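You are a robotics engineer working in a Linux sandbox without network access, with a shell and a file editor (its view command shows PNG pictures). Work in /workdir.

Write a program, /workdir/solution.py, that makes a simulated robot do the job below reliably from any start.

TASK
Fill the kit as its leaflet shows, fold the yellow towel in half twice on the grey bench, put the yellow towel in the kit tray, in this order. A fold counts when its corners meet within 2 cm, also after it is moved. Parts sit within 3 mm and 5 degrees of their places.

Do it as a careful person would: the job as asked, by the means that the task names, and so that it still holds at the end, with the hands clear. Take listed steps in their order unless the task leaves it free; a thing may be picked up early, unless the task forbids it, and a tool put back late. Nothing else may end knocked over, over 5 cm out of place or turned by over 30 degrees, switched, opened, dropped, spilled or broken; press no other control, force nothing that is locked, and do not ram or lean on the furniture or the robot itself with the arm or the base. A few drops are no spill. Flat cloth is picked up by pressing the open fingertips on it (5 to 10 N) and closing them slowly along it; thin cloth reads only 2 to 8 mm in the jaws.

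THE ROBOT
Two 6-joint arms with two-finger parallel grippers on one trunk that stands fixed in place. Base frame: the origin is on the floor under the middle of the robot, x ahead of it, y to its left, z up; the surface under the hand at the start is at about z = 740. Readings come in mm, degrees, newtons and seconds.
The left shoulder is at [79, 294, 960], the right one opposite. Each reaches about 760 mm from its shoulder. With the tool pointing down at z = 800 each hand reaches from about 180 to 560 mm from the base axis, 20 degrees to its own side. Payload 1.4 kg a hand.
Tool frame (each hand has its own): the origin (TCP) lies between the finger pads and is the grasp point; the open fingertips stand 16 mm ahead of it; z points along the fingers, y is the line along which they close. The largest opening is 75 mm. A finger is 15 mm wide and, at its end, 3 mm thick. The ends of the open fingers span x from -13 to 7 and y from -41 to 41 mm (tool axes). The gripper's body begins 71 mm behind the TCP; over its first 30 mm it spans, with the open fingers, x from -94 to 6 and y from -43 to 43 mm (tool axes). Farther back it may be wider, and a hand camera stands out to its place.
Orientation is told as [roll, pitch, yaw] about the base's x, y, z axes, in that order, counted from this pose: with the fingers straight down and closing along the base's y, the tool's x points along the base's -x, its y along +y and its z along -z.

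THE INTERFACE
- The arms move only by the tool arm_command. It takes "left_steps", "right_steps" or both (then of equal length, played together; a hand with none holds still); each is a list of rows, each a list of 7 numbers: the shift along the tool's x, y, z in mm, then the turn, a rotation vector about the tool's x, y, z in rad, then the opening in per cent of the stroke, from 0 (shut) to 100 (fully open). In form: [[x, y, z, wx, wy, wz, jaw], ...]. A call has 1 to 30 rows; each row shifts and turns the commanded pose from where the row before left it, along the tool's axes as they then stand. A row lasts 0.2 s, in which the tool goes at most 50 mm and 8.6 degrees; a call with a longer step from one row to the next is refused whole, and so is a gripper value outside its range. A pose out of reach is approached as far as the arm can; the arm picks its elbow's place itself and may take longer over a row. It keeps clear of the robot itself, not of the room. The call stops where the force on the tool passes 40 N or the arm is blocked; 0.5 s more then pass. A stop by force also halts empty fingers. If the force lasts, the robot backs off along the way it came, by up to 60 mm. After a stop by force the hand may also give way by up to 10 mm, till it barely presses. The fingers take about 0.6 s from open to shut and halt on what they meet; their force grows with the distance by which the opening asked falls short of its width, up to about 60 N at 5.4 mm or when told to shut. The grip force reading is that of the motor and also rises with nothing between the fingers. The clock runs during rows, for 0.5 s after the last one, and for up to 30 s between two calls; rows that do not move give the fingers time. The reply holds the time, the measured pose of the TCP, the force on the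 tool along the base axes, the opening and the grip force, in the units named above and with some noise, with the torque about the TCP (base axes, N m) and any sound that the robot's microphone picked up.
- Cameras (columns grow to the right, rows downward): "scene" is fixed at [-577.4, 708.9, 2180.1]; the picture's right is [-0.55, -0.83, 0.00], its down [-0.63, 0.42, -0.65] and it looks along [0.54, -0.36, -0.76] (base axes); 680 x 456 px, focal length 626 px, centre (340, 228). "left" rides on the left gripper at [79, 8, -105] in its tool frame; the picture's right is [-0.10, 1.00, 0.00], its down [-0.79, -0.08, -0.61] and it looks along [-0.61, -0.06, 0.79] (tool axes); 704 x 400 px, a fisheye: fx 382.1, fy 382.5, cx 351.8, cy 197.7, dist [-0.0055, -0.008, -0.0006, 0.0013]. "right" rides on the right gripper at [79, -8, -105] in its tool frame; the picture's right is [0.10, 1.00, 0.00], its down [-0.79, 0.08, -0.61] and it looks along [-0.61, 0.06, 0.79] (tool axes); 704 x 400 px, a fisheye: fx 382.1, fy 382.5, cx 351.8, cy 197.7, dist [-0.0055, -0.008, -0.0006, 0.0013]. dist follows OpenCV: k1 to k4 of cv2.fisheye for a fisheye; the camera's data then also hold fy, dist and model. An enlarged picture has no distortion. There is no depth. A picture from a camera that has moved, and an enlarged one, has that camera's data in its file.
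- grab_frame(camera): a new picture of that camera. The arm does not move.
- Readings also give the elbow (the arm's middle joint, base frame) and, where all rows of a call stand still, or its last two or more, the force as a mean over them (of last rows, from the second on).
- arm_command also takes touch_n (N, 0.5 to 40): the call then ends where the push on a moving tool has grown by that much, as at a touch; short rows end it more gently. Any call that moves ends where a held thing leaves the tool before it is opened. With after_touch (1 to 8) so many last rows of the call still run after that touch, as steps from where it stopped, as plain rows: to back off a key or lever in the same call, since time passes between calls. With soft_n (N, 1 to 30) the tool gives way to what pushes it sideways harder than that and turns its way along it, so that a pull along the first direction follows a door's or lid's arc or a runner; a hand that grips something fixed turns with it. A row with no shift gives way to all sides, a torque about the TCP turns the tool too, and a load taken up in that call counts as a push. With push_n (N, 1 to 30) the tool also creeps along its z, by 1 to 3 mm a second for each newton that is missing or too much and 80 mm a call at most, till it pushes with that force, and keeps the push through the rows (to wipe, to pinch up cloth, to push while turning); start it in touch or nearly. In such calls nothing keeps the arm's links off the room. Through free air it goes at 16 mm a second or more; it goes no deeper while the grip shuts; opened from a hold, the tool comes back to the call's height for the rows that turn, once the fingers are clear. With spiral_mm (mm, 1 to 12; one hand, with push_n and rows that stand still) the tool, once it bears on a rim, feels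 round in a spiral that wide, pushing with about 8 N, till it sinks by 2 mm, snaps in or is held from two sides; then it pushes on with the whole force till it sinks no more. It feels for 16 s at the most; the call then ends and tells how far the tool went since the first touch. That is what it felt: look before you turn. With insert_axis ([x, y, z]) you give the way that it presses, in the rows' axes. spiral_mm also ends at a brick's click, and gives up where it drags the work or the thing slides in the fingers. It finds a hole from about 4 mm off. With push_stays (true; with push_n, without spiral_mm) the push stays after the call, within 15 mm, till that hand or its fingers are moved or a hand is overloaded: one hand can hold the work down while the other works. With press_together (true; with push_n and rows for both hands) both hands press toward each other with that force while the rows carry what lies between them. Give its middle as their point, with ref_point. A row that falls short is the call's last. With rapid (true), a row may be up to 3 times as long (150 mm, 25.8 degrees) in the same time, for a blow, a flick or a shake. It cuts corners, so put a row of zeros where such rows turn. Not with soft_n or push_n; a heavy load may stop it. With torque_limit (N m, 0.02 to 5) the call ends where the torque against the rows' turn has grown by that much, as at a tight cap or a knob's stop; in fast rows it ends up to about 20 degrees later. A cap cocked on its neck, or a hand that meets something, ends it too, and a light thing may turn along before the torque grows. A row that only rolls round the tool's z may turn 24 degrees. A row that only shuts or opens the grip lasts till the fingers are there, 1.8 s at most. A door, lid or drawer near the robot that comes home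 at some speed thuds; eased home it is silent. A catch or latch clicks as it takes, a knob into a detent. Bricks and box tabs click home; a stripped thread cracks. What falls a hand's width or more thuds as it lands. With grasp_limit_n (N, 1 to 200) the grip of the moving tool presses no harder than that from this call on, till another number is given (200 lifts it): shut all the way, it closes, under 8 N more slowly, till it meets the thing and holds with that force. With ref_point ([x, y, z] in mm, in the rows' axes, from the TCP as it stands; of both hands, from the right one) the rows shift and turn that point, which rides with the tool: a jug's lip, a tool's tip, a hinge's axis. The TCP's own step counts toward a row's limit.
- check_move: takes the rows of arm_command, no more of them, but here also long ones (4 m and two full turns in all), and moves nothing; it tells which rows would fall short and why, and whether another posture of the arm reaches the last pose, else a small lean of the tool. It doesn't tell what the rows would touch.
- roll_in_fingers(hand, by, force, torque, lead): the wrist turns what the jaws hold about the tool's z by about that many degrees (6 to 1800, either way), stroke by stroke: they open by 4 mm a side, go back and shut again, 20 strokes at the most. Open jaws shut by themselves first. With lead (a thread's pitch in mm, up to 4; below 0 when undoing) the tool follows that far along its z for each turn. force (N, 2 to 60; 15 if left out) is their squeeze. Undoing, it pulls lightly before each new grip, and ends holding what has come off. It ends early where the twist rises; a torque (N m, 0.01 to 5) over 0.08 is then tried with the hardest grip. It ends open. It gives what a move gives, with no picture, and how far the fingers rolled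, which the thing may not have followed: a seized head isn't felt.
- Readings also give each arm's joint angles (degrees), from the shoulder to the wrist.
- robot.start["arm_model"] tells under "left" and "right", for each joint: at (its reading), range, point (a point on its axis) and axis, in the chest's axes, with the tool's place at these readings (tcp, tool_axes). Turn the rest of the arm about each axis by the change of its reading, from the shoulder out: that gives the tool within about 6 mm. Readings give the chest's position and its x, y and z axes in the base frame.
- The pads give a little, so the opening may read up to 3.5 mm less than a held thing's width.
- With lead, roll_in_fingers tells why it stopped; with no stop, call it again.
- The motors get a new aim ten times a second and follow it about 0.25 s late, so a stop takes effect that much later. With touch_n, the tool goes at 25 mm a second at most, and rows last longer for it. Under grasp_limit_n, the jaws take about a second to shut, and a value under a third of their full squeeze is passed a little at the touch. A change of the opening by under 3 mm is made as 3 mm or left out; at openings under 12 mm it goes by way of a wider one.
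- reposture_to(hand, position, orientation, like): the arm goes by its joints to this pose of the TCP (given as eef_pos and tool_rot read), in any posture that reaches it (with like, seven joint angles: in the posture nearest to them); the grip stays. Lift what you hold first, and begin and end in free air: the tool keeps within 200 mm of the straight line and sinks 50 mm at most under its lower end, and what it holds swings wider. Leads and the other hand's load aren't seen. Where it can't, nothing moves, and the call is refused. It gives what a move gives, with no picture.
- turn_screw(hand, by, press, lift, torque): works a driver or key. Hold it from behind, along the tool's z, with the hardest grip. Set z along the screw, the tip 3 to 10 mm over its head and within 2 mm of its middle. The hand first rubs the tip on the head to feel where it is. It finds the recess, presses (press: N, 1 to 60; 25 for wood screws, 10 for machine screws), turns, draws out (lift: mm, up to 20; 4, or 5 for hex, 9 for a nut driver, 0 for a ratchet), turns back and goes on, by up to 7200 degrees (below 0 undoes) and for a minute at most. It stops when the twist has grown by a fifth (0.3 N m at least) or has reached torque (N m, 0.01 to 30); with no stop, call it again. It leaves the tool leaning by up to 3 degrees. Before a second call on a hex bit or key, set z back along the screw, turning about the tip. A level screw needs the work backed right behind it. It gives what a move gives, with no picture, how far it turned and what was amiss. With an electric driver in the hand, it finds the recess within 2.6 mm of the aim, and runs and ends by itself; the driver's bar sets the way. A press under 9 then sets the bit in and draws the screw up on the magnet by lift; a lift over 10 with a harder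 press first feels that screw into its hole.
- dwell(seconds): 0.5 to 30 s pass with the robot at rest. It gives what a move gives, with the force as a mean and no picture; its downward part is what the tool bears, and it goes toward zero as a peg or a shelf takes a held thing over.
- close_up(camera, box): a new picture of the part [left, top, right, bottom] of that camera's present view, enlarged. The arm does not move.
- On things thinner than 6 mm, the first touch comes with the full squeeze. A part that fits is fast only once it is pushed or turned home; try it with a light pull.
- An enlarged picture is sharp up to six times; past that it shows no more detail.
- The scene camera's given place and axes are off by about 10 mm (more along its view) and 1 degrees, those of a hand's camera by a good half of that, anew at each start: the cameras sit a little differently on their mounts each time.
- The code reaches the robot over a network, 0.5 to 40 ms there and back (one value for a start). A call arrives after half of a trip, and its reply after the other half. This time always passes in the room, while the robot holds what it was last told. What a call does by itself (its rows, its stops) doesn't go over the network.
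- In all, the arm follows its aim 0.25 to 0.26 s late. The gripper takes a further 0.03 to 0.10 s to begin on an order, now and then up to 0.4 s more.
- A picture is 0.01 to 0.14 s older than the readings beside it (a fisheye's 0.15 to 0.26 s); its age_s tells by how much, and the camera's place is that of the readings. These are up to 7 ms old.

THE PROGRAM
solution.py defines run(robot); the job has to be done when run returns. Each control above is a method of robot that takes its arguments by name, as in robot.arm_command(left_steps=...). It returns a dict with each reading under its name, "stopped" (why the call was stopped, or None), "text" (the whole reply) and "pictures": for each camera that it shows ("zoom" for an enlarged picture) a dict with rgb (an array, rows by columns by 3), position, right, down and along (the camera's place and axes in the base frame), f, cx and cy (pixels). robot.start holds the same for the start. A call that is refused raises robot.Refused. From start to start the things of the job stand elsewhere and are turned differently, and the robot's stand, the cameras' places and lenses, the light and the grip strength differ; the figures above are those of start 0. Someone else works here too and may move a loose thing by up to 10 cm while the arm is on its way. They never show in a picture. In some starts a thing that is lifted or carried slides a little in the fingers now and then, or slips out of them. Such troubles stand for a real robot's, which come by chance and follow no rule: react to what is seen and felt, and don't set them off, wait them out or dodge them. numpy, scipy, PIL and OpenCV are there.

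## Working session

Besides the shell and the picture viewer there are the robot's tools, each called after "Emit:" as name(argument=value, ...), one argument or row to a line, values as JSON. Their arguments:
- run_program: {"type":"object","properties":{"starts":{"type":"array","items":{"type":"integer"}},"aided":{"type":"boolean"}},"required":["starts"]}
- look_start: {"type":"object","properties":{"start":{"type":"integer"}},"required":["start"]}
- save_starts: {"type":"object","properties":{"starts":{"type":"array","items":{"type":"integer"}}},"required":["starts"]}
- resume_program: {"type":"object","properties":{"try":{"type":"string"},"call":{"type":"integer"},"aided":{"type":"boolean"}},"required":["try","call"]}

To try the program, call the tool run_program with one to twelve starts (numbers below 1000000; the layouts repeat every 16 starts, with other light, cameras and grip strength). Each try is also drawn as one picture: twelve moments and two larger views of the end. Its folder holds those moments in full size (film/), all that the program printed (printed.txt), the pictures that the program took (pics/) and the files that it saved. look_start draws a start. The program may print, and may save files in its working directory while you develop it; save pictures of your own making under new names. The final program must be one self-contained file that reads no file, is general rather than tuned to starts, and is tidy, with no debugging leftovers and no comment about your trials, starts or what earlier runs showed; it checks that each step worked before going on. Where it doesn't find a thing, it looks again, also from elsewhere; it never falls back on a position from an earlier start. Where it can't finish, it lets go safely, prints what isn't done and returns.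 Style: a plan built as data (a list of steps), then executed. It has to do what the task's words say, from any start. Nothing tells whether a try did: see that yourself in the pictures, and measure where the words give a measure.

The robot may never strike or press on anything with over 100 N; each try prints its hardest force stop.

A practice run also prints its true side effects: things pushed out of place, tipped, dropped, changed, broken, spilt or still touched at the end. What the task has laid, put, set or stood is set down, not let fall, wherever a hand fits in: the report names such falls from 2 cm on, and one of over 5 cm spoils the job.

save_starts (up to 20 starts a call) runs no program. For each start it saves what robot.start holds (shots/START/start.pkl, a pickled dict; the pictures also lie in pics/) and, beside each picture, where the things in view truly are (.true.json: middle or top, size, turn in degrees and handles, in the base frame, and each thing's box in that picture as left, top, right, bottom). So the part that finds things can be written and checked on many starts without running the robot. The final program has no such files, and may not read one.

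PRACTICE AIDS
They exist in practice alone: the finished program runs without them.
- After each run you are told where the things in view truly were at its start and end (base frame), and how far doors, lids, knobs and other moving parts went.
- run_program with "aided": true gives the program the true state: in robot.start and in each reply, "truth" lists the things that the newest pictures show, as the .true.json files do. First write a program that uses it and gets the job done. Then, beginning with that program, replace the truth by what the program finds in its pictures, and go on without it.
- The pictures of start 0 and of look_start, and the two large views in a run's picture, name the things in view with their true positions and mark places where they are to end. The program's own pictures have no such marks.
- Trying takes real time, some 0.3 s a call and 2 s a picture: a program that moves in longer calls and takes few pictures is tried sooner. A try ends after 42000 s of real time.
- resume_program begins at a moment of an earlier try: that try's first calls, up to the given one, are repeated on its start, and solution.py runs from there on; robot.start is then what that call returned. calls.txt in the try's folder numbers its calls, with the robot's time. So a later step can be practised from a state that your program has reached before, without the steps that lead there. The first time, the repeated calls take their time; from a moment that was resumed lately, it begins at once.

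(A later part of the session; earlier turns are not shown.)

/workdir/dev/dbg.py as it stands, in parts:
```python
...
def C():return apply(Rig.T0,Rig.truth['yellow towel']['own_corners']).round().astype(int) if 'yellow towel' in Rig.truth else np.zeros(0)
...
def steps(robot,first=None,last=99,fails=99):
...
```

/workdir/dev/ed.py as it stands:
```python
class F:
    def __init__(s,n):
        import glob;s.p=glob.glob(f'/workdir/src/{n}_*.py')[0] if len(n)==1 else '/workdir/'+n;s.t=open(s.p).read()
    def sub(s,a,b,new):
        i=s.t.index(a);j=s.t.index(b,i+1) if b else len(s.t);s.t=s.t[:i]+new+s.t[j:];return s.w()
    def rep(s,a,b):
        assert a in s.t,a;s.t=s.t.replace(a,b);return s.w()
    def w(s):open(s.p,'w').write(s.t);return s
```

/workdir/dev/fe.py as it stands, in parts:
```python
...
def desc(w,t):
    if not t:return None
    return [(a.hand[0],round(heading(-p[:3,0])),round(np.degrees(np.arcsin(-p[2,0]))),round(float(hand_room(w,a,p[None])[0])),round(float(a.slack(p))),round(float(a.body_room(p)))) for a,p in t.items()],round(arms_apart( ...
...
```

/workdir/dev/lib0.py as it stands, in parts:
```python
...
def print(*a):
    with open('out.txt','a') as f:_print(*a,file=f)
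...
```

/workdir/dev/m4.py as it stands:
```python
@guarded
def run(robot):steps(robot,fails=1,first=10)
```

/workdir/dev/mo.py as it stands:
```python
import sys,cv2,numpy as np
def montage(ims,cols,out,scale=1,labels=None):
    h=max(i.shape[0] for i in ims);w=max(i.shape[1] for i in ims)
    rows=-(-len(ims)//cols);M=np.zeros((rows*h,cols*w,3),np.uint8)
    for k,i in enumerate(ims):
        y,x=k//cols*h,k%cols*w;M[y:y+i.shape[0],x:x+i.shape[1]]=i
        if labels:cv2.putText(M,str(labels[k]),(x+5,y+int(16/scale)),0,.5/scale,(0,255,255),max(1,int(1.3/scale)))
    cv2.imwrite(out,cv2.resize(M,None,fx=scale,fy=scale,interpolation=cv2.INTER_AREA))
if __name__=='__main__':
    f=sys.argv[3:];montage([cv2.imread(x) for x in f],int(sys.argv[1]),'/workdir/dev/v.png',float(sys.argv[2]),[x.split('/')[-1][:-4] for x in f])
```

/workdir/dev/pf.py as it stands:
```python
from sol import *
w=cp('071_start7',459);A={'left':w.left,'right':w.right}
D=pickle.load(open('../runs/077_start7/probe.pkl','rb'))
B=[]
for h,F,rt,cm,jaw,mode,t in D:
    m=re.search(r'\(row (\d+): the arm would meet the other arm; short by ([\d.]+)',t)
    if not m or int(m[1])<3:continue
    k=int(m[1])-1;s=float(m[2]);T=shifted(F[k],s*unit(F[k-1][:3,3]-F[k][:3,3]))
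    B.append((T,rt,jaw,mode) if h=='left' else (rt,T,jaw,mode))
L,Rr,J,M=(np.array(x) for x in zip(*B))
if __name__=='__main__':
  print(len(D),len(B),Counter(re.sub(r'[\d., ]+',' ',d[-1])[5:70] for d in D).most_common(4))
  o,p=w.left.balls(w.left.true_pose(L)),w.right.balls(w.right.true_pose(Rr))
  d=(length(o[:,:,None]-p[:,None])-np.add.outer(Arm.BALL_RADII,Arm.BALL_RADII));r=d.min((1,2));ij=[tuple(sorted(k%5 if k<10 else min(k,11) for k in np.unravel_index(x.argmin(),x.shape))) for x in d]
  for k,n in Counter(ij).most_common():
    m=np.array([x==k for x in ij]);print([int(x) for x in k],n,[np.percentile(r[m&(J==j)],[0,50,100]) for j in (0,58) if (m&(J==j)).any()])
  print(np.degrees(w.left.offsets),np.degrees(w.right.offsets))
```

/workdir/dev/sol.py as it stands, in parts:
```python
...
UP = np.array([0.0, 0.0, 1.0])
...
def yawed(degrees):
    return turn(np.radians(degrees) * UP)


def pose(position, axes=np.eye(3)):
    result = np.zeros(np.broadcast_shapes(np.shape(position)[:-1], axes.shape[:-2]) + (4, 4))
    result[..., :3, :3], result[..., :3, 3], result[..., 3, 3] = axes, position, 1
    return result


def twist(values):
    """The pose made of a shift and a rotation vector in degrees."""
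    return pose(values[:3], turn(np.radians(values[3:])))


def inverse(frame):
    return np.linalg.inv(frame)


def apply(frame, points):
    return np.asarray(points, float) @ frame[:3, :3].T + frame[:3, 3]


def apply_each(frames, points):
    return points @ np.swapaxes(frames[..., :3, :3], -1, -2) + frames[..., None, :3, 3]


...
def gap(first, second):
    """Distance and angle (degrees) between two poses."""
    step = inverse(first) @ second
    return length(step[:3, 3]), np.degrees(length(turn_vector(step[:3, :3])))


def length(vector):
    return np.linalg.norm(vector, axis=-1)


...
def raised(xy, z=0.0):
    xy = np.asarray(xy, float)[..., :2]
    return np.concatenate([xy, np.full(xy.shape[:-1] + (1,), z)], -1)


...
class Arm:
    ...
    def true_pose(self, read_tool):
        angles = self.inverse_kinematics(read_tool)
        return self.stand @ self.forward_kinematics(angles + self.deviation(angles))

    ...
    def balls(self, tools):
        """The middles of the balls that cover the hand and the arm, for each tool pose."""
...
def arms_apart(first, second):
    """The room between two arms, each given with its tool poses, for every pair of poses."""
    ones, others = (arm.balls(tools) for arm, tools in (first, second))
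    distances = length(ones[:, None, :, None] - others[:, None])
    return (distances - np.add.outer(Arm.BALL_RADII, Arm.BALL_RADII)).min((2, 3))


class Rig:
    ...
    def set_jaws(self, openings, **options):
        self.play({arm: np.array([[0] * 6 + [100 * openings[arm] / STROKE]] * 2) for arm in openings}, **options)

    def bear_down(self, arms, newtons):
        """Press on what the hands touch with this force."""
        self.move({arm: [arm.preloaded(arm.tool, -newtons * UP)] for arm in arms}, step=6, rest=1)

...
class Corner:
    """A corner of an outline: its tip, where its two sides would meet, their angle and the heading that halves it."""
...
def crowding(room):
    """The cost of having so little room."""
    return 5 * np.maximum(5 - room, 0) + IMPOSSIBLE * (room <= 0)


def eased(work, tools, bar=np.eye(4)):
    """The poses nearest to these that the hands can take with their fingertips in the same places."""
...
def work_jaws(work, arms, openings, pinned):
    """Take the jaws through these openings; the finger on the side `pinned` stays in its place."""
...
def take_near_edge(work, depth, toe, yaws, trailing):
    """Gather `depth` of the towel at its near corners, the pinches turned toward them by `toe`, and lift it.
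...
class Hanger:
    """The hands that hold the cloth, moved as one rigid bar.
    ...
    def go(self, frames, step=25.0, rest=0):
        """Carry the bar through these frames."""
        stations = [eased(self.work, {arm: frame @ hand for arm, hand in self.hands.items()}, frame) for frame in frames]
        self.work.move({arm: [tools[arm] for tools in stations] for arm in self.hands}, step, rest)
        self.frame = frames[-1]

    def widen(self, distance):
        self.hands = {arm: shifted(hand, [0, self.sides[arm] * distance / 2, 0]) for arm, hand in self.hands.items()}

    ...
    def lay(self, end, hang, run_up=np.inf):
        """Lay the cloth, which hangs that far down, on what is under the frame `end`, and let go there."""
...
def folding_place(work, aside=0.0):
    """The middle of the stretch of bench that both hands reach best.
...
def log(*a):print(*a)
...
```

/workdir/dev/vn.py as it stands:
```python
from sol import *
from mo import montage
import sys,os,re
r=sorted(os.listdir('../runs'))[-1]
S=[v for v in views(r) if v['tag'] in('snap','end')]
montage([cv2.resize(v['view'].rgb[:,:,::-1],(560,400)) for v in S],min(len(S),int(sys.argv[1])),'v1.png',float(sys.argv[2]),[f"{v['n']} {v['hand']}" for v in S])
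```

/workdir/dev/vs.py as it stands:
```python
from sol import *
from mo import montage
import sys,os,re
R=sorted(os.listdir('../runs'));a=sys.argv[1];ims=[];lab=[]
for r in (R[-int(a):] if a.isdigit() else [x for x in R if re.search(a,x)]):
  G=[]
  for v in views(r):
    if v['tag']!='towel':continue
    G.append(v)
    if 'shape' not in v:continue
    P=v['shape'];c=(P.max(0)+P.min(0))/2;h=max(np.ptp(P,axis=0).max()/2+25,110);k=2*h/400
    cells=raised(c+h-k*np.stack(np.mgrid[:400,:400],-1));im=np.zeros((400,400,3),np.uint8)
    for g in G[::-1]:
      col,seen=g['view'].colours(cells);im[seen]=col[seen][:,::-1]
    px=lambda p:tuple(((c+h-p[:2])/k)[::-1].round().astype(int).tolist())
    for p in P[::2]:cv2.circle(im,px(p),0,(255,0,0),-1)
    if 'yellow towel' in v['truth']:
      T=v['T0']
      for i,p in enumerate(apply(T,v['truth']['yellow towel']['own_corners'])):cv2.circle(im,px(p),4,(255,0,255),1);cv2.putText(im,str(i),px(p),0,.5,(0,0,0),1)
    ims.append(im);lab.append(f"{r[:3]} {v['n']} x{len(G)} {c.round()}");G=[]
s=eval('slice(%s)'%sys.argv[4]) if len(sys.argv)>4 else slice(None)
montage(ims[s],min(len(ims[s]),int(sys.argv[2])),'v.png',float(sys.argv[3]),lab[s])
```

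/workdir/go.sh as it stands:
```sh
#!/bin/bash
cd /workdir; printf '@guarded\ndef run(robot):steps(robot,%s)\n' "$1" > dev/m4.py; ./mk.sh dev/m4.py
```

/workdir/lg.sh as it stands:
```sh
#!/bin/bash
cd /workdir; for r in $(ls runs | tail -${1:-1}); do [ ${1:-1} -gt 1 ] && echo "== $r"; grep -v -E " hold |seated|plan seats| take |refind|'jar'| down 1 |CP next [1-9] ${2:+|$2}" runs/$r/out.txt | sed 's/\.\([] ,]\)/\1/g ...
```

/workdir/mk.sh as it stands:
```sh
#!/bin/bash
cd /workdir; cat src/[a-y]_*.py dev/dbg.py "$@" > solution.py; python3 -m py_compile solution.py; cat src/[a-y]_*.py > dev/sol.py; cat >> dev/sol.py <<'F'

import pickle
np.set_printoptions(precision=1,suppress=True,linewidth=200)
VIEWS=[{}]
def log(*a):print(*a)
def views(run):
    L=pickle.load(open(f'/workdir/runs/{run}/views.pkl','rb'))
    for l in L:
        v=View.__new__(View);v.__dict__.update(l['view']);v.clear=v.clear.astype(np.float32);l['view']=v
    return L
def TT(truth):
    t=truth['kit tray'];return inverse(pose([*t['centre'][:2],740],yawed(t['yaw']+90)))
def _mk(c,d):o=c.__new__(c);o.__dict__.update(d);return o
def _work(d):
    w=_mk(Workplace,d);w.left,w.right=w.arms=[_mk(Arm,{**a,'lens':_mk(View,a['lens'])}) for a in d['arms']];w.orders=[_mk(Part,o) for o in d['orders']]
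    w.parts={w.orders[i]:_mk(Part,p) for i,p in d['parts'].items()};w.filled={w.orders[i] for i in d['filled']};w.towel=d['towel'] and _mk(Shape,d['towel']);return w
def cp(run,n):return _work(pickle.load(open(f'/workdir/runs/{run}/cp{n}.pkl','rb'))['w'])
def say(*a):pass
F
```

```bash
cd /workdir/dev; python3 - <<'E'
from ed import F
a=F('a')
a.sub("    # Radii of the same balls","    def __init__(self, hand",'''    # Radii of the same balls, of the wrist's two motors and of the arm behind them, that the two arms keep apart.
    BALL_RADII = np.array([4, 8, 6, 8, 40] * 2 + [36, 50] + [32] * 4 + [50] * 3)

''')
a.sub("        links = (self.links[1:] * np.clip","        forearm = np.stack",'''        slopes = np.c_[slopes, slopes[:, 2] - np.pi / 2]
        stations = np.subtract.outer([4, 2.15, 1.8, 1.6, 1.4, 1.2, 1, 0.75, 0.5], np.arange(4))
        links = (np.r_[self.links[1:], 64] * np.clip(stations, 0, 1)).T
        out, down = self.links[0] + np.cos(slopes) @ links, np.sin(slopes) @ links
''')
E
cd ..; ./go.sh fails=1; cd dev; cat > pf4.py <<'E'
from pf import *
o,p=w.left.balls(w.left.true_pose(L)),w.right.balls(w.right.true_pose(Rr));D0=length(o[:,:,None]-p[:,None])
def dist(v,soft):
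    r=np.r_[v[:5],v[:5],v[5:7],[v[7]]*4,[50]*3];d=(D0-np.add.outer(r,r)).reshape(len(o),-1);m=d.min(1);return m-soft*np.log(np.exp((m[:,None]-d)/soft).sum(1))
v0=v=np.array([4,8,6,8,40,36,50,32.])
for s in (3,.5):v=least_squares(lambda v:np.r_[dist(v,s),.3*(v-v0)],v,loss='soft_l1',f_scale=3).x
print(v);d=dist(v,.01)
for m in range(4):print(m,(M==m).sum(),[np.percentile(d[(M==m)&(J==j)],[0,10,50,90,100]) for j in (0,58) if ((M==m)&(J==j)).any()])
E
python3 pf4.py
```

```text
[10.2  8.4  3.6 13.  38.9 38.2 51.8 33.8]
0 123 [array([-13.2,  -4.2,   1.6,   5.4,  27.7]), array([-12.1, -10.9,  -8.7,  22.6,  25.4])]
1 50 [array([-8.9, -6.4, -0.2,  4.5,  5.8]), array([-12. ,  -7.1,  -2.7,   3.7,  33.4])]
2 118 [array([-13.7,  -6.3,  -0. ,   6.5,  14.8]), array([-11.8,  -9.4,  -2.3,   3.5,   5.8])]
3 100 [array([-15.7, -10.5,  -0. ,   7.5,  21.6]), array([-14.7,  -6.3,   1.6,   5.6,   6.6])]
```

```bash
cd /workdir/dev; cat > pf4.py <<'E'
from pf import *
TL,TR=w.left.true_pose(L),w.right.true_pose(Rr);o0,p0=w.left.balls(TL),w.right.balls(TR)
def dist(v,soft):
    E=np.array([v[9:],v[9:]*[1,-1,1]]);o,p=(np.concatenate([b,apply_each(T,E)],1) for b,T in((o0,TL),(p0,TR)))
    r=np.r_[v[:5],v[:5],v[5:7],[v[7]]*4,[50]*3,v[8],v[8]];d=(length(o[:,:,None]-p[:,None])-np.add.outer(r,r)).reshape(len(o),-1);m=d.min(1);return m-soft*np.log(np.exp((m[:,None]-d)/soft).sum(1))
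for e in ([55,-44,1,-95],[20,-85,12,-95]):
  v0=v=np.array([4,8,6,8,40,36,50,32.]+e)
  for s in (3,.5):v=least_squares(lambda v:np.r_[dist(v,s),.2*(v-v0)],v,loss='soft_l1',f_scale=4).x
  print(v);d=dist(v,.01)
  for m in range(4):print(m,(M==m).sum(),[np.percentile(d[(M==m)&(J==j)],[0,10,50,90,100]) for j in (0,58) if ((M==m)&(J==j)).any()])
E
python3 pf4.py
```

```text
[ 10.8   4.    4.7  12.7  38.4  37.8  48.8  33.9   8.2 -93.6 -17.7 -97.2]
0 123 [array([-9.8, -4.2,  0.4,  5.1,  8.2]), array([-8.8, -7.6, -5.3,  3.4,  5.1])]
1 50 [array([-6.8, -6. , -0.8,  5.2,  6.5]), array([-11.2,  -6.3,  -1. ,   5.1,   6.2])]
2 118 [array([-10.6,  -4.5,   0.5,   7.3,   9.9]), array([-12.8,  -6.3,  -1.8,   4.3,   7.1])]
3 100 [array([-15. ,  -9.2,   0.8,   5.6,  24.2]), array([-13.8,  -5.3,   3. ,   7.9,   9.1])]
[  10.4    8.     1.3   13.3   38.8   37.7   50.7   34.2  -18.5 -140.8   17.8  -98.7]
0 123 [array([-11.6,  -3.4,   1.6,   5. ,   9. ]), array([-10.5,  -9.3,  -7.1,  -2.1,   3.3])]
1 50 [array([-7.3, -5.4, -0.5,  5.2,  5.6]), array([-11.5,  -6.3,  -2.3,   4.2,   7.6])]
2 118 [array([-13.6,  -4.8,   0.1,   7. ,  15.3]), array([-11.5,  -8.3,  -3. ,   3.9,   5.6])]
3 100 [array([-14.9,  -9.5,   0.6,   5.8,  22.4]), array([-14.1,  -5.8,   2.7,   7. ,   7.4])]
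```

```bash
cd /workdir/dev; python3 - <<'E'
from ed import F
a=F('a')
a.rep("(91, 9, -127, 12), (-45, 0, -168, 35))])","(-94, 18, -97, 8),\n        (91, 9, -127, 12), (-45, 0, -168, 35))])")
a.rep("[4, 8, 6, 8, 40] * 2 + [36, 50] + [32] * 4 + [50] * 3","[15, 9, 9, 12, 17, 43] * 2 + [42, 53] + [40] * 4 + [55] * 3")
h=F('h')
h.rep("crowding(arms_apart(*zip(choices, tools)) / 5)","crowding(arms_apart(*zip(choices, tools)) / 2)")
E
cd ..; ./go.sh fails=1; cd dev; cat > fe4.py <<'E'
from fe import *
import sol
class Stop(Exception):pass
def fp(w,tools,*a):raise Stop(tools)
sol.pinch=fp;sol.log=lambda *a:0
class Q:
    def __init__(s,c,yaw,size):s.q=[Corner(p,p,90,0) for p in apply(pose(raised(c),yawed(yaw)),raised(np.array(size)/2*[[-1,-1],[1,-1],[1,1],[-1,1]]))[:,:2]]
    def quadrangle(s):return s.q
def bite(w,*a):
    try:take_near_edge(w,*a,0)
    except Stop as e:return e.args[0]
    except Failure:return None
if __name__=='__main__':
 for sh in ([-435,-295],[-335,-295],[-435,-95],[-335,-95]):
    w=lay(sh);m=folding_place(w);print('==',sh,m)
    w.leaflet=(pose([200,100,0]),214)
    w.towel=Q(folding_place(w,.4)+[-15,0],0,(330,312));t=bite(w,30,30,(90,90));print(desc(w,t));bar=pose(raised(np.mean([apply(p,16*UP) for p in t.values()],0)))
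    for S in (15,25,35):
        c=m+[10,0];end=pose(raised(c),yawed(S-90))@pose([-82,0,0]);o=[]
        for x,z,tl in ((-70,328,0),(160,168,0),(94,98,0),(30,21,27),(30,5,0)):
            f=end@twist([x,0,z,0,-tl,0]);T={a:f@inverse(bar)@p for a,p in t.items()};E=eased(w,T,f);o+=[([round(gap(T[a],E[a])[1]) for a in T],desc(w,E)[1])]
        w.towel=Q(c+[10,0],S,(315,165));print('  ',S,*o,'bite',desc(w,bite(w,46,0,(-90,90))))
E
python3 fe4.py | tr -d "(),'"
```

```text
== [-435 -295] [ 0. 50.]
[l 60 0 10 45 102 r 120 0 10 48 68] 76
   15 [74 57] 143 [66 0] 101 [64 0] 88 [18 24] 40 [29 0] 26 bite [l -76 33 10 50 143 r 105 15 10 53 159] 9
   25 [64 57] 176 [64 0] 129 [49 0] 96 [16 16] 65 [25 0] 59 bite [l -66 33 10 51 121 r 115 15 10 39 170] 9
   35 [48 57] 195 [57 0] 125 [40 0] 114 [0 0] 54 [24 0] 78 bite [l -56 33 10 55 103 r 125 15 10 25 184] 9
== [-335 -295] [28.3 50. ]
[l 60 0 10 28 34 r 121 21 6 41 14] 124
   15 [43 24] 90 [49 0] 152 [40 0] 113 [11 8] 28 [16 24] 108 bite [l -76 33 10 34 71 r 105 15 10 60 88] 9
   25 [41 16] 108 [48 0] 171 [32 0] 147 [0 0] 70 [8 0] 74 bite [l -66 33 10 36 49 r 115 15 10 45 98] 9
   35 [40 8] 133 [40 0] 164 [24 0] 145 [0 0] 110 [0 0] 116 bite [l -56 33 10 41 31 r 125 15 10 31 113] 9
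== [-435 -95] [  0.  204.5]
[l 60 0 10 45 102 r 120 0 10 48 68] 76
   15 [66 49] 158 [73 0] 130 [64 0] 104 [25 8] 39 [42 0] 56 bite [l -76 33 10 56 143 r 105 15 10 47 160] 9
   25 [57 41] 180 [64 0] 137 [49 0] 102 [16 0] 56 [40 0] 95 bite [l -66 33 10 58 121 r 115 15 10 33 170] 9
   35 [48 57] 202 [57 0] 125 [40 0] 114 [0 0] 51 [24 0] 78 bite [l -56 33 10 63 103 r 125 15 10 19 185] 9
== [-335 -95] [ 28.3 204.5]
[l 60 0 10 28 34 r 121 21 6 41 14] 124
   15 [57 16] 116 [57 0] 169 [33 0] 121 [8 8] 54 [25 24] 155 bite [l -76 33 10 41 71 r 105 15 10 53 88] 9
   25 [48 8] 129 [48 0] 171 [32 0] 156 [0 0] 91 [16 0] 128 bite [l -66 33 10 45 49 r 115 15 10 39 98] 9
   35 [32 8] 152 [40 0] 164 [24 0] 145 [0 0] 123 [8 0] 129 bite [l -56 33 10 51 31 r 125 15 10 24 113] 9
```

```bash
cd /workdir; cat > dev/m8.py <<'E'
def R(w,t,end):log(t,*[round(apply(a.tool,[0,0,16])[2]) for a in w.arms],str(apply(inverse(end),C()).round().astype(int).tolist()).replace(', ',','))
_pd=Hanger.put_down
def pd(self,end,depth):
    if depth>40:return _pd(self,end,depth)
    w=self.work
    self.go([end @ twist([depth + 8, 0, 36, 0, -20, 0]), end @ twist([depth, 0, 19, 0, -27, 0])], 10, 1);R(w,'down',end)
    work_jaws(w, self.hands, [10, 22, 36, 44, 44], end[:3, 0]);R(w,'open',end)
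    self.go([end @ twist([depth - 25, 0, 60, 0, -25, 0])], 15);R(w,'up',end)
    w.set_jaws({a:0 for a in self.hands})
    self.widen(30)
    self.go([end @ twist([18, 0, 35, 0, -20, 0]),end @ twist([10, 0, 3, 0, -20, 0])], 10,1);R(w,'pat',end)
    w.bear_down(self.hands,6);R(w,'press',end)
    self.go([end @ twist([10, 0, 50, 0, -20, 0])], 10,2);R(w,'off',end)
    self.widen(60)
    self.go([end @ pose([depth, 0, 120])])
Hanger.put_down=pd
@guarded
def run(robot):steps(robot,fails=1,first=10)
E
./mk.sh dev/m8.py
```

```text
(no output)
```

Emit:
resume_program(
  try="071_start7",
  call=459,
  aided=true,
)

```text
start 7: the program ran to its end; ended at 1279 s after 65 calls; force stops 0; side effects: none; picture: runs/078_start7/film.png
truly, at the start (base frame, mm): red plum stamp middle [451.0, -370.0, 760.0], turned 154.0 degrees; blue wave stamp middle [568.0, -199.0, 760.0], turned -55.0 degrees; green pine stamp middle [654.0, -255.0, 760.0], turned 27.0 degrees; purple iris stamp middle [410.0, -156.0, 760.0], turned -72.0 degrees; red ink jar middle [733.0, -232.0, 760.0], turned -146.0 degrees; blue ink jar middle [547.0, -281.0, 760.0], turned 126.0 degrees; green ink jar middle [435.0, -262.0, 760.0], turned 105.0 degrees; yellow towel middle [435.0, 380.0, 759.0], its own corners [[459.0, 392.0, 741.0], [424.0, 289.0, 741.0], [448.0, 324.0, 782.0], [360.0, 477.0, 741.0]], 24% lying open; grey bench top [635.0, 180.0, 740.0], turned 90.0 degrees; kit tray top [549.0, -5.0, 745.0], turned 90.0 degrees; kit tray middle [495.0, -5.0, 753.0], turned -90.0 degrees
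truly, at the end (base frame, mm): red plum stamp middle [363.0, -226.0, 765.0], turned -90.0 degrees; blue wave stamp middle [362.0, -278.0, 765.0], turned -90.0 degrees; green pine stamp middle [362.0, -330.0, 765.0], turned -90.0 degrees; red ink jar middle [414.0, -241.0, 765.0], turned -147.0 degrees; blue ink jar middle [413.0, -304.0, 765.0], turned 170.0 degrees; yellow towel middle [457.0, 63.0, 747.0], its own corners [[538.0, 126.0, 741.0], [491.0, 131.0, 762.0], [545.0, 131.0, 741.0], [527.0, 139.0, 741.0]], 25% lying open; grey bench top [635.0, 180.0, 740.0], turned 90.0 degrees; kit tray top [552.0, -305.0, 745.0], turned 90.0 degrees; kit tray middle [498.0, -305.0, 753.0], turned -90.0 degrees; kit leaflet middle [834.0, 150.0, 873.0], turned -84.0 degrees
```

```bash
cd /workdir && ./lg.sh 1 && cd dev && python3 vs.py 1 4 0.9 1,9 2>/dev/null; python3 vn.py 5 0.5 2>/dev/null
```

```text
463: shape 1.0 [-18 82] 4 [330 313] 11 [319 301 317 314] ['96/2', '108/-3', '94/2', '99/2'] [[132,249,10],[152,-62,2],[-169,-83,13],[-181,224,22]]
464: CP next 11 spread_towel t 1107.5 12
464: edge ['left', 62, 0, 'right', 122, 0]
472: pinned 1.9, 2 2.1, 0 [[-15, -10, 2], [-10, 9, 0]]
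472: shut 1.9, 2 2.1, 0 [[127,248,10],[145,-62,2],[-144,-65,24],[-156,211,34]]
475: hung 1.9, 323 1.9, 320 [[67,258,29],[-194,90,21],[-174,78,331],[25,273,347]]
476: 94, 98 1.9, 93 1.9, 92 [[101,216,1],[-160,46,1],[-92,-36,116],[118,134,120]]
478: lying end [-12.3 15.4 -3.3] 4983 0.28 0.11 [-165 54.2 0]
479: down 12 12 [[-3,155,1],[5,-157,1],[27,-137,37],[19,135,43]]
480: open 15 13 [[-12,159,1],[3,-159,1],[6,-158,23],[-5,150,19]]
481: up 53 54 [[-12,159,1],[3,-159,1],[6,-158,23],[-5,150,19]]
483: pat 6 4 [[-13,160,1],[1,-158,1],[-1,-161,2],[-8,151,13]]
484: press 4 2 [[-13,160,1],[0,-158,0],[-1,-161,2],[-6,152,13]]
485: off 48 44 [[-18,154,1],[2,-161,1],[1,-164,5],[-11,145,19]]
486: rel [[-14, 154, 1], [6, -161, 1], [5, -164, 5], [-7, 145, 19]]
487: CP next 12 fold_once t 1174.1 192
490: shape 0.51 [7 69] 35 [317 164] 3 [319 166 313 163] ['88/4', '91/1', '85/2', '97/-2'] [[92,230,1],[-166,47,1],[-169,46,5],[88,219,19]]
491: CP next 13 check_fold t 1188.0 204
491: edge ['left', -59, 36, 'right', 123, 12]
498: pinned 3.6, 6 3.4, 2 [[-4, -3, 1], [-6, -2, 0]]
498: shut 3.6, 6 3.4, 2 [[74,224,1],[-125,56,1],[-121,51,39],[65,210,21]]
500: hung 3.6, 294 3.1, 292 [76,116,3] [[19,16,29],[1,3,283],[-14,-5,319]] SPREAD 319
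501: 110, 98 3.6, 96 3.1, 94 [[38,129,1],[-105,119,89],[-104,111,127],[25,135,22]]
503: lying end [-33 -14.4 1.4] 7477 0.65 0.05 [37.7 146.6 0]
504: down 3.6, 22 3.1, 20 [[47,127,1],[-14,131,16],[-1,124,51],[35,139,13]]
505: open 50.0, 19 49.8, 15 [46,128,1] [[-10,12,9],[-52,1,26],[-4,-5,34]] SPREAD 58
507: left 50.0, 117 49.8, 113 [46,128,1] [[7,5,0],[-10,14,1],[-47,5,22]] SPREAD 58
507: rel [[-8, -63, 1], [39, -70, 23], [-15, -68, 1], [2, -78, 2]]
508: CP next 14 fold_again t 1237.0 372
511: shape 0.26 [-36 60] -1 [156 170] 8 [149 163 157 170] ['93/2', '90/6', '101/-2', '94/4'] [46,128,1] [[7,5,0],[-10,14,1],[-47,5,22]] SPREAD 58
512: CP next 15 check_fold t 1249.3 382
518: push [2.3 36.4 0]
519: scooped 0.0, 4 2.9, 10 [46,128,1] [[7,6,0],[-10,14,0],[-46,5,23]] SPREAD 58
520: behind 258 0
520: FAIL put the towel in the tray the fingers did not catch all layers
524: CP next 14 stow_towel t 1278.6 481
524: real time 481
```

```bash
cd /workdir && for r in 052 053 054 055 056 057 058 059 060 061 067; do grep -h -A8 "near end" runs/${r}_*/out.txt | grep -E "shut|hung|left [0-9]" | head -3| sed "s/^/$r /" | cut -c1-130; done
```

```text
058 254: shut 4.2, 6 4.9, 1 [[179, 182, 5], [-101, 179, 7], [-94, 173, 1], [178, 181, 1]]
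058 255: hung 4.1, 309 4.9, 302 [[-73, 284, 32], [-95, 303, 305], [-87, 298, 300], [-94, 282, 26]]
058 293: shut 3.7, 6 4.2, 5 [[-55, 297, 2], [-33, 272, 6], [-17, 287, 2], [-33, 269, 21]]
059 254: shut 4.2, 6 6.5, 1 [[178, 181, 5], [-101, 180, 9], [-94, 174, 1], [177, 180, 1]]
059 255: hung 4.1, 305 4.4, 300 [[78, 279, 29], [67, 303, 302], [75, 296, 296], [57, 276, 23]]
059 293: shut 5.3, 6 4.4, 4 [[83, 288, 12], [107, 281, 15], [105, 275, 16], [55, 268, 1]]
060 254: shut 4.4, 6 5.3, 1 [[178, 181, 5], [-102, 181, 9], [-95, 175, 1], [178, 180, 1]]
060 255: hung 4.2, 301 4.8, 296 [[141, 282, 24], [123, 306, 297], [131, 299, 293], [122, 275, 19]]
060 289: shut 2.9, 7 6.6, 3 [[96, 298, 2], [124, 290, 1], [110, 295, 9], [90, 292, 1]]
061 254: shut 4.6, 6 5.3, 1 [[178, 182, 5], [-102, 181, 7], [-95, 175, 1], [177, 181, 1]]
061 255: hung 4.4, 301 4.4, 297 [[169, 164, 20], [149, 187, 294], [159, 181, 290], [150, 161, 19]]
061 263: left 50.0, 123 50.0, 119 [[125, 186, 2], [124, 188, 8], [114, 186, 13], [121, 184, 1]]
067 254: shut 4.2, 6 4.9, 1 [[178, 182, 5], [-103, 180, 8], [-95, 174, 1], [177, 181, 1]]
067 255: hung 4.1, 297 4.6, 299 [[175, 153, 21], [168, 188, 288], [175, 180, 286], [157, 148, 14]]
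```

View /workdir/dev/v.png

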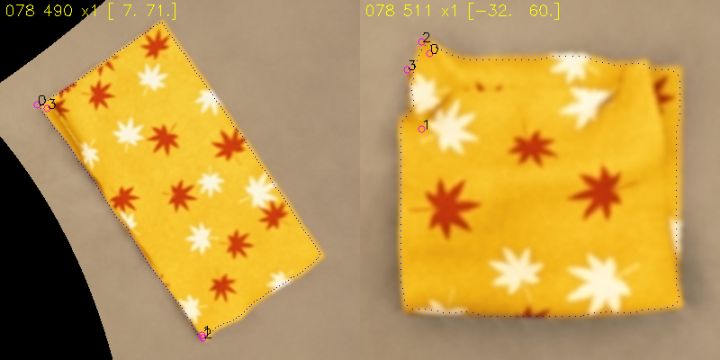

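View /workdir/dev/v1.png

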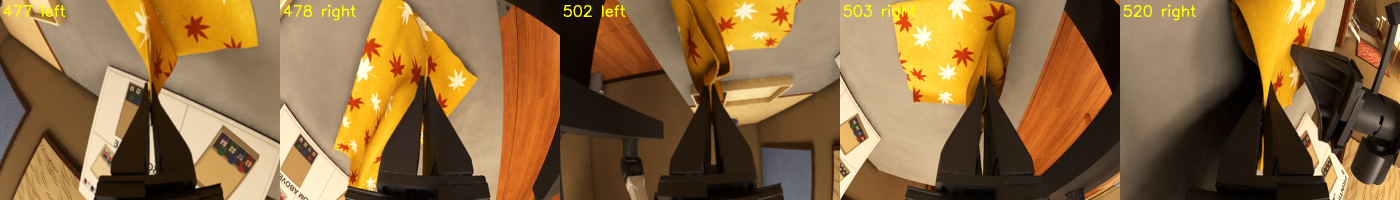

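```bash
cd /workdir; cat > dev/m8.py <<'E'
def R(w,t,end):log(t,*[round(apply(a.tool,[0,0,16])[2]) for a in w.arms],str(apply(inverse(end),C()).round().astype(int).tolist()).replace(', ',','))
def pd(self,end,depth):
    w=self.work;h=7 if depth<40 else 13
    self.go([end @ twist([depth + 8, 0, 36, 0, -20, 0]), end @ twist([depth, 0, 21, 0, -27, 0])], 10, 1);R(w,'down',end)
    work_jaws(w, self.hands, [10, 22, 36, 50, 50], end[:3, 0]);R(w,'open',end)
    self.widen(10)
    self.go([end @ twist([depth - 30, 0, h, 0, 0, 0])], 8,1);R(w,'level',end)
    self.widen(20)
    self.go([end @ twist([-22, 0, h+5, 0, 15, 0])], 8,1);R(w,'wiped',end)
    self.go([end @ twist([-40, 0, h+7, 0, 15, 0]),end @ twist([-40, 0, 60, 0, 15, 0])], 10,2);R(w,'off',end)
    self.widen(60)
    self.go([end @ pose([depth, 0, 120])])
Hanger.put_down=pd
@guarded
def run(robot):steps(robot,fails=1,first=10)
E
./mk.sh dev/m8.py
```

```text
(no output)
```

Emit:
resume_program(
  try="071_start7",
  call=459,
  aided=true,
)

```text
start 7: the program ran to its end; ended at 1281 s after 67 calls; force stops 0; side effects: none; picture: runs/079_start7/film.png
truly, at the start (base frame, mm): red plum stamp middle [451.0, -370.0, 760.0], turned 154.0 degrees; blue wave stamp middle [568.0, -199.0, 760.0], turned -55.0 degrees; green pine stamp middle [654.0, -255.0, 760.0], turned 27.0 degrees; purple iris stamp middle [410.0, -156.0, 760.0], turned -72.0 degrees; red ink jar middle [733.0, -232.0, 760.0], turned -146.0 degrees; blue ink jar middle [547.0, -281.0, 760.0], turned 126.0 degrees; green ink jar middle [435.0, -262.0, 760.0], turned 105.0 degrees; yellow towel middle [435.0, 380.0, 759.0], its own corners [[459.0, 392.0, 741.0], [424.0, 289.0, 741.0], [448.0, 324.0, 782.0],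 [360.0, 477.0, 741.0]], 24% lying open; grey bench top [635.0, 180.0, 740.0], turned 90.0 degrees; kit tray top [549.0, -5.0, 745.0], turned 90.0 degrees; kit tray middle [495.0, -5.0, 753.0], turned -90.0 degrees
truly, at the end (base frame, mm): red plum stamp middle [363.0, -226.0, 765.0], turned -90.0 degrees; blue wave stamp middle [362.0, -278.0, 765.0], turned -90.0 degrees; green pine stamp middle [362.0, -330.0, 765.0], turned -90.0 degrees; purple iris stamp middle [361.0, -383.0, 765.0], turned -90.0 degrees; red ink jar middle [414.0, -241.0, 765.0], turned -147.0 degrees; blue ink jar middle [413.0, -304.0, 765.0], turned 170.0 degrees; green ink jar middle [412.0, -369.0, 765.0], turned 29.0 degrees; yellow towel middle [510.0, 60.0, 747.0], its own corners [[579.0, 141.0, 741.0], [557.0, 134.0, 748.0], [581.0, 143.0, 745.0], [581.0, 140.0, 743.0]], 25% lying open; grey bench top [635.0, 180.0, 740.0], turned 90.0 degrees; kit tray top [552.0, -305.0, 745.0], turned 90.0 degrees; kit tray middle [498.0, -305.0, 753.0], turned -90.0 degrees; kit leaflet middle [834.0, 150.0, 873.0], turned -84.0 degrees
```

```bash
cd /workdir && ./lg.sh 1 'pinned|CP|rel' && cd dev && python3 vs.py 1 4 0.9 1,9 2>/dev/null; python3 vn.py 5 0.5 2>/dev/null
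```

```text
464: shape 1.0 [-18 82] 4 [330 313] 9 [314 302 320 315] ['96/2', '105/-1', '94/2', '98/1'] [[132,249,10],[152,-62,2],[-169,-83,13],[-181,224,22]]
465: edge ['left', 63, 0, 'right', 123, 0]
472: shut 1.9, 2 2.1, 0 [[120,248,10],[140,-63,1],[-141,-61,31],[-159,210,37]]
474: hung 1.9, 324 1.9, 320 [[49,288,34],[-198,98,25],[-171,76,337],[25,274,350]]
475: 94, 98 1.9, 91 1.9, 90 [[102,213,1],[-154,39,1],[-92,-35,121],[116,136,121]]
477: lying end [-6.8 14.3 -2.7] 4959 0.27 0.10 [-161.9 47.6 0]
478: down 17 17 [[-3,156,1],[1,-155,1],[20,-131,48],[20,137,50]]
479: open 17 15 [[-14,162,1],[0,-156,1],[-4,-152,20],[-8,154,18]]
480: level 13 3 [[-14,162,1],[-4,-153,1],[-4,-150,17],[-7,154,18]]
481: wiped 10 9 [[-10,160,1],[-24,-157,1],[-24,-154,16],[-6,153,15]]
482: off 56 53 [[-9,160,1],[-36,-156,1],[-38,-153,16],[-3,153,16]]
489: shape 0.5 [-2 74] 27 [315 164] 2 [318 167 315 162] ['89/3', '89/3', '84/3', '91/2'] [[103,221,1],[-178,75,1],[-177,78,16],[100,212,16]]
490: edge ['left', -65, 36, 'right', 116, 12]
497: shut 3.1, 5 3.4, 1 [[96,217,1],[-140,77,14],[-144,84,42],[93,208,18]]
499: hung 3.1, 292 3.1, 291 [[98,123,9],[72,116,298],[60,122,324],[121,115,21]]
500: 110, 98 2.9, 97 3.1, 92 [[38,133,3],[-103,114,104],[-104,121,132],[37,118,24]]
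502: lying end [-35.5 -5.4 -1.5] 7831 0.64 0.03 [44.2 137.4 0]
503: down 24 20 [[0,-78,1],[40,-63,30],[33,-70,57],[0,-71,17]]
504: open 15 7 [[-1,-74,1],[35,-58,11],[2,-72,24],[-2,-70,10]]
505: level 12 8 [[-8,-82,1],[33,-69,7],[1,-77,33],[-10,-79,9]]
506: wiped 17 13 [[-44,-84,1],[-7,-80,6],[-41,-84,21],[-46,-82,6]]
507: off 57 57 [[-56,-82,1],[-25,-76,7],[-59,-84,5],[-57,-80,3]]
512: shape 0.26 [19 54] 2 [158 169] 5 [153 161 158 172] ['82/4', '92/2', '104/-1', '93/4'] [96,136,1] [[1,-2,2],[3,2,4],[-31,-5,6]] SPREAD 35
520: push [3.3 31.1 -0.1]
521: scooped 0.0, 3 3.1, 10 [96,136,1] [[2,-2,2],[3,1,3],[-23,-7,7]] SPREAD 27
522: behind 244 0
522: FAIL put the towel in the tray the fingers did not catch all layers
526: real time 507
```

```bash
cd /workdir && for r in 053 054 055 056 057 062 063 064 065 066 067 068 069; do echo "== $r $(ls runs/${r}_*/ | tr '\n' ' ' | cut -c1-80)"; grep -v -E "CP|real time|refind|pinned|shape" runs/${r}_*/out.txt | tail -9 | sed 's/, /,/g' | cut -c1-125; done
```

```text
== 053 calls.txt film film.png out.txt pics printed.txt solution.py views.pkl 
 [-136 201 1]
 [153 218 1]]
345: T [30,172] 90 op 56 F 7 un 20 n 6 lean 0 [3. 2.6] -> 18.5 2.4 2.4
356: T [-70,172] 90 op 56 F 14 un 0 n 10 lean 0 [2.3 1.8] -> 4.2 4.2 4.2
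367: T [120,160] 90 op 75 F 10 un 12 n 10 lean 9 [2.5 1.8] -> 11.1 3.7 3.7
371: [[153 226 5]
 [-113 212 10]
 [-148 204 5]
 [141 238 1]]
== 054 calls.txt cp272.pkl film film.png out.txt pics printed.txt solution.py views.pkl
 [2.6,-0.2]]]
256: tips [[[179.2,1.6],
 [167.6,2.]],[[42.5,1.1],
 [29.9,0.5]]]
259: STOP stopped in row 7 left hand: the held thing left the tool; the commanded pose is now the measured one
260: shut 1.7,15 2.0,4 [[182,184,5],[-126,185,14],[-133,179,1],[182,183,1]]
264: hung 1.7,194 2.0,182 [[191,275,70],[94,315,58],[78,153,1],[136,140,20]]
267: REACH ['left hand o: row 4 row 4: the arm would meet the other arm; short by 11.0 mm and 1.0 degrees','right hand n: row
268: laid 21.8,124 21.9,118 [[78,281,1],[33,302,1],[63,143,1],[94,114,10]]
== 055 calls.txt cp270.pkl film film.png out.txt pics printed.txt solution.py views.pkl
258: REACH ['left hand o: row 4 row 4: the arm would meet the other arm; short by 5.0 mm and 1.0 degrees']
258: RESYNC 99.89,0.84
260: REACH ['right hand n: row 1 row 1: the arm would meet the other arm; short by 14.0 mm and 1.0 degrees']
260: 0,8 22.1,154 2.0,2 [[175,173,4],[-118,171,15],[-132,168,1],[181,175,1]]
262: REACH ['right hand n: row 1 row 1: the arm would meet the other arm; short by 13.0 mm and 1.0 degrees']
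262: 0,30 22.1,154 2.0,2 [[175,173,4],[-118,171,15],[-132,168,1],[181,175,1]]
264: -25,30 22.1,154 2.0,5 [[165,152,5],[-120,155,15],[-134,152,1],[172,153,1]]
266: -50,30 22.1,154 2.0,7 [[160,133,5],[-119,132,15],[-135,129,1],[170,134,1]]
268: -80,50 22.1,154 2.0,25 [[146,111,5],[-106,109,16],[-124,108,1],[158,113,1]]
== 056 calls.txt cp303.pkl film film.png out.txt pics printed.txt solution.py views.pkl
254: 0.5 45 1.5 12 6.5 5.6 [[152,220,1],[-103,221,10],[-112,211,1],[161,212,1]]
263: 0.2 45 1.5 8 3.2 3.2 [[174,223,2],[-105,222,54],[-109,225,44],[177,211,1]]
272: 0.8 52 1.5 12 3.9 3.7 [[165,217,48],[-103,262,1],[-117,246,1],[174,208,37]]
281: 0.35 62 1 12 4.9 4.9 [[182,237,3],[-65,255,20],[-82,257,25],[179,225,1]]
290: 0.65 45 3 16 3.6 3.4 [[172,266,28],[-90,297,1],[-107,284,1],[168,261,16]]
299: 0.5 52 1.5 8 9.9 9.5 [[178,294,1],[-80,320,1],[-97,308,1],[182,280,1]]
302: [[192,292,3],[-93,321,1],[-103,306,1],[191,280,1]]
== 057 calls.txt cp277.pkl cp291.pkl film film.png out.txt pics printed.txt solution.py
257: REACH ['left hand o: row 1 row 1: the arm would meet the other arm; short by 15.0 mm and 0.0 degrees','right hand n: row
257: hung 0.0,221 0.0,77 [[183,186,5],[-127,185,15],[-134,178,1],[182,185,1]]
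258: 150,133.97 0.0,351 0.0,199 [[183,186,5],[-127,185,15],[-134,178,1],[182,185,1]]
261: 110,95 0.0,311 0.0,160 [[183,186,5],[-127,185,15],[-134,178,1],[182,185,1]]
264: 75,55 0.0,270 0.0,118 [[183,186,5],[-127,185,15],[-134,178,1],[182,185,1]]
267: down 0.0,222 0.0,72 [[183,186,5],[-127,185,15],[-134,178,1],[182,185,1]]
268: open 45.6,222 46.4,72 [[183,186,5],[-127,185,15],[-134,178,1],[182,185,1]]
270: left 45.6,335 46.4,185 [[183,186,5],[-127,185,15],[-134,178,1],[182,185,1]]
291: FAILURE the towel's near end cannot be reached
== 062 calls.txt film film.png out.txt printed.txt solution.py views.pkl 
272: touch 42.0 [-10.8 2.2 31.2 4.4] [[125,186,2],[124,188,8],[115,186,12],[121,184,1]]
273: pressed 42.0 [-10.9 0.3 31.1 2.5] [[125,186,2],[124,188,8],[114,186,12],[121,184,1]]
274: 36 35.9 [-5. 0.6 30.8 2.4] [[125,186,2],[124,188,8],[114,186,12],[121,184,1]]
275: 30 29.1 [1.2 1.5 30.2 2.9] [[124,185,2],[124,187,8],[114,186,12],[121,183,1]]
276: STOP stopped in row 2 right hand: the held thing left the tool; the commanded pose is now the measured one
277: 24 22.8 [4.8 4.6 27.6 5.8] [[125,184,2],[124,186,8],[116,182,12],[121,182,1]]
278: 18 17.0 [9.3 5. 26.2 5.9] [[125,185,2],[125,187,8],[117,183,11],[122,183,1]]
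279: 12 12.2 [13.5 5. 25.7 5.6] [[127,186,2],[127,188,7],[128,167,12],[124,184,1]]
280: 0 2.6 [26.5 11.2 29.1 11.4] [[127,188,2],[127,190,5],[130,173,11],[124,186,1]]
== 063 calls.txt cp281.pkl film film.png out.txt pics printed.txt solution.py views.pkl
273: pressed 50.0,200 53.0,1 [[-0.8,0.5,1.4]]
274: shut 50.0,200 4.8,3 [[131,173,2],[131,175,6],[121,168,14],[127,171,1]]
275: 130,55 50.0,200 3.7,60 [[160,-108,2],[162,-108,4],[156,-115,8],[156,-110,1]]
276: 0,8 50.0,200 3.7,18 [[158,-218,7],[162,-222,13],[155,-229,16],[151,-209,6]]
277: open 50.0,200 43.9,15 [[159,-214,7],[163,-218,9],[157,-224,12],[152,-206,6]]
280: end 50.0,200 43.7,315 [[159,-214,7],[163,-218,9],[156,-224,12],[152,-206,6]]
== 064 calls.txt film film.png out.txt pics printed.txt solution.py views.pkl 
273: pressed 58.0,3 58.0,4 [[-1. ,0.9,0.3],[-0.4,0.2,0.7]]
274: shut 4.8,5 3.6,5 [[90,181,5],[90,179,18],[88,184,24],[122,172,1]]
275: hung 4.6,161 3.6,162 [[18,188,158],[17,185,173],[16,190,177],[49,34,2]]
276: mid 4.4,60 3.6,61 [[22,136,57],[23,134,72],[23,138,77],[-11,-5,1]]
277: down 4.8,11 3.6,13 [[66,132,7],[69,130,22],[68,135,27],[14,-5,1]]
278: open 50.2,10 50.2,16 [[81,132,1],[94,134,10],[91,140,14],[14,-6,1]]
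280: left 50.3,121 50.2,121 [[81,132,1],[94,134,10],[91,140,14],[14,-6,1]]
== 065 calls.txt film film.png out.txt pics printed.txt solution.py views.pkl 
273: pressed 50.0,200 53.0,1 [[-1.1,0.4,1.3]]
274: shut 50.0,200 3.2,3 [[131,176,2],[131,177,6],[125,163,16],[127,174,1]]
275: hung 50.0,200 3.2,157 [[142,80,51],[140,87,56],[136,100,61],[107,74,17]]
278: [195,155.07] 50.0,223 3.2,162 [[162,-163,54],[161,-154,59],[158,-121,66],[126,-170,21]]
279: [90,115.07] 50.0,223 3.2,123 [[168,-204,28],[166,-205,32],[162,-205,36],[137,-174,27]]
280: [34,65] 50.0,223 3.2,71 [[165,-231,6],[165,-233,8],[160,-236,11],[134,-203,6]]
281: [0,10] 50.0,223 3.2,22 [[164,-234,7],[164,-236,10],[158,-240,18],[132,-206,6]]
286: end 50.0,197 44.4,379 [[164,-228,6],[164,-229,8],[160,-234,13],[131,-201,6]]
== 066 calls.txt film film.png out.txt pics printed.txt solution.py views.pkl 
 [0.1 0.6 0.8]
 [-0. 0.8 -0.6]]
273: touch 29.9 [-13.2 -4.1 1.2] [[125,186,2],[124,188,7],[114,186,13],[121,184,1]]
274: press 29.8 [-13.2 -3.3 -0.2] [[125,186,2],[124,188,7],[114,186,13],[121,184,1]]
275: 25 29.8 [-5.5 -7.9 0.3] [[125,186,2],[124,188,7],[114,186,13],[121,184,1]]
277: 48 29.9 [29.5 -12. 0.5] [[125,186,2],[124,188,8],[115,187,9],[121,184,1]]
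279: shut 7.0 [34.4 -10.6 1.2] [[125,186,2],[124,188,7],[114,186,13],[121,184,1]]
281: free 7.0 [34.5 -10.6 1.3] [[123,187,2],[123,190,8],[113,188,8],[120,185,1]]
282: drag 6.5 [-121.9 -0.3 35.9] [[104,24,2],[104,26,7],[94,23,8],[101,22,1]]
== 067 calls.txt cp267.pkl cp285.pkl film film.png out.txt pics printed.txt solution.py
258: lying end [-21.8 21.9 -4.3] 7407 0.42 0.02 [134.9 166.2 0.]
259: down 4.1,23 4.4,22 [[130,170,3],[83,167,24],[87,160,15],[130,163,1]]
260: open 49.6,18 50.0,21 [[122,171,3],[124,169,19],[116,165,19],[122,164,1]]
262: left 49.8,117 50.0,118 [[119,174,2],[125,172,7],[115,167,8],[119,167,1]]
276: scooped 0.0,4 3.1,6 [[119,174,2],[125,173,8],[115,168,8],[119,167,1]]
278: wall 0.0,62 3.1,49 [[88,76,2],[140,-6,9],[130,-11,10],[90,71,1]]
279: in 0.0,62 2.9,20 [[29,-107,3],[139,-211,16],[132,-219,15],[28,-107,1]]
280: open 0.0,62 33.8,20 [[30,-108,3],[139,-211,15],[132,-219,15],[28,-107,1]]
284: end 0.0,199 33.8,387 [[30,-108,3],[139,-211,15],[132,-219,15],[28,-107,1]]
== 068 calls.txt cp292.pkl film film.png out.txt pics printed.txt solution.py views.pkl
276: push [0.3 -7.6 -2.2]
277: push [0.4 -6.4 -2.9]
278: push [0.3 -5.4 -3.6]
279: push [0.5 -4.3 -4.5]
282: scooped 0.0,4 7.1,9 [[119,174,2],[124,173,8],[114,168,9],[119,167,1]]
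285: wall 0.0,61 7.0,48 [[131,-16,2],[137,-18,6],[127,-26,7],[130,-23,1]]
286: in 0.0,61 6.8,23 [[130,-212,8],[137,-214,11],[133,-227,13],[127,-213,6]]
287: open 0.0,61 33.8,22 [[130,-212,8],[137,-214,11],[133,-227,13],[127,-213,6]]
291: end 0.0,197 33.8,385 [[130,-212,8],[137,-214,11],[133,-227,13],[127,-213,6]]
== 069 calls.txt cp279.pkl cp290.pkl film film.png out.txt pics printed.txt solution.py
275: push [0.3 34. 0.9]
276: scooped 0.0,4 6.1,8 [[119,174,2],[124,173,9],[114,168,9],[119,167,1]]
280: wall 0.0,62 6.0,73 [[137,-41,3],[142,-43,4],[132,-49,6],[135,-43,1]]
281: 130,82 0.0,62 6.0,86 [[132,-126,2],[138,-128,3],[128,-134,6],[130,-128,1]]
282: 75,90 0.0,62 6.0,95 [[139,-203,7],[144,-205,11],[134,-210,12],[135,-198,6]]
283: 35,75 0.0,62 5.8,79 [[136,-221,7],[141,-223,10],[132,-229,12],[131,-217,6]]
284: 0,10 0.0,62 5.8,23 [[132,-223,7],[137,-224,11],[129,-228,13],[127,-220,6]]
285: open 0.0,62 33.8,20 [[133,-222,7],[137,-223,11],[128,-226,13],[127,-219,6]]
289: end 0.0,198 33.8,388 [[133,-222,7],[137,-223,11],[128,-227,13],[127,-219,6]]
```

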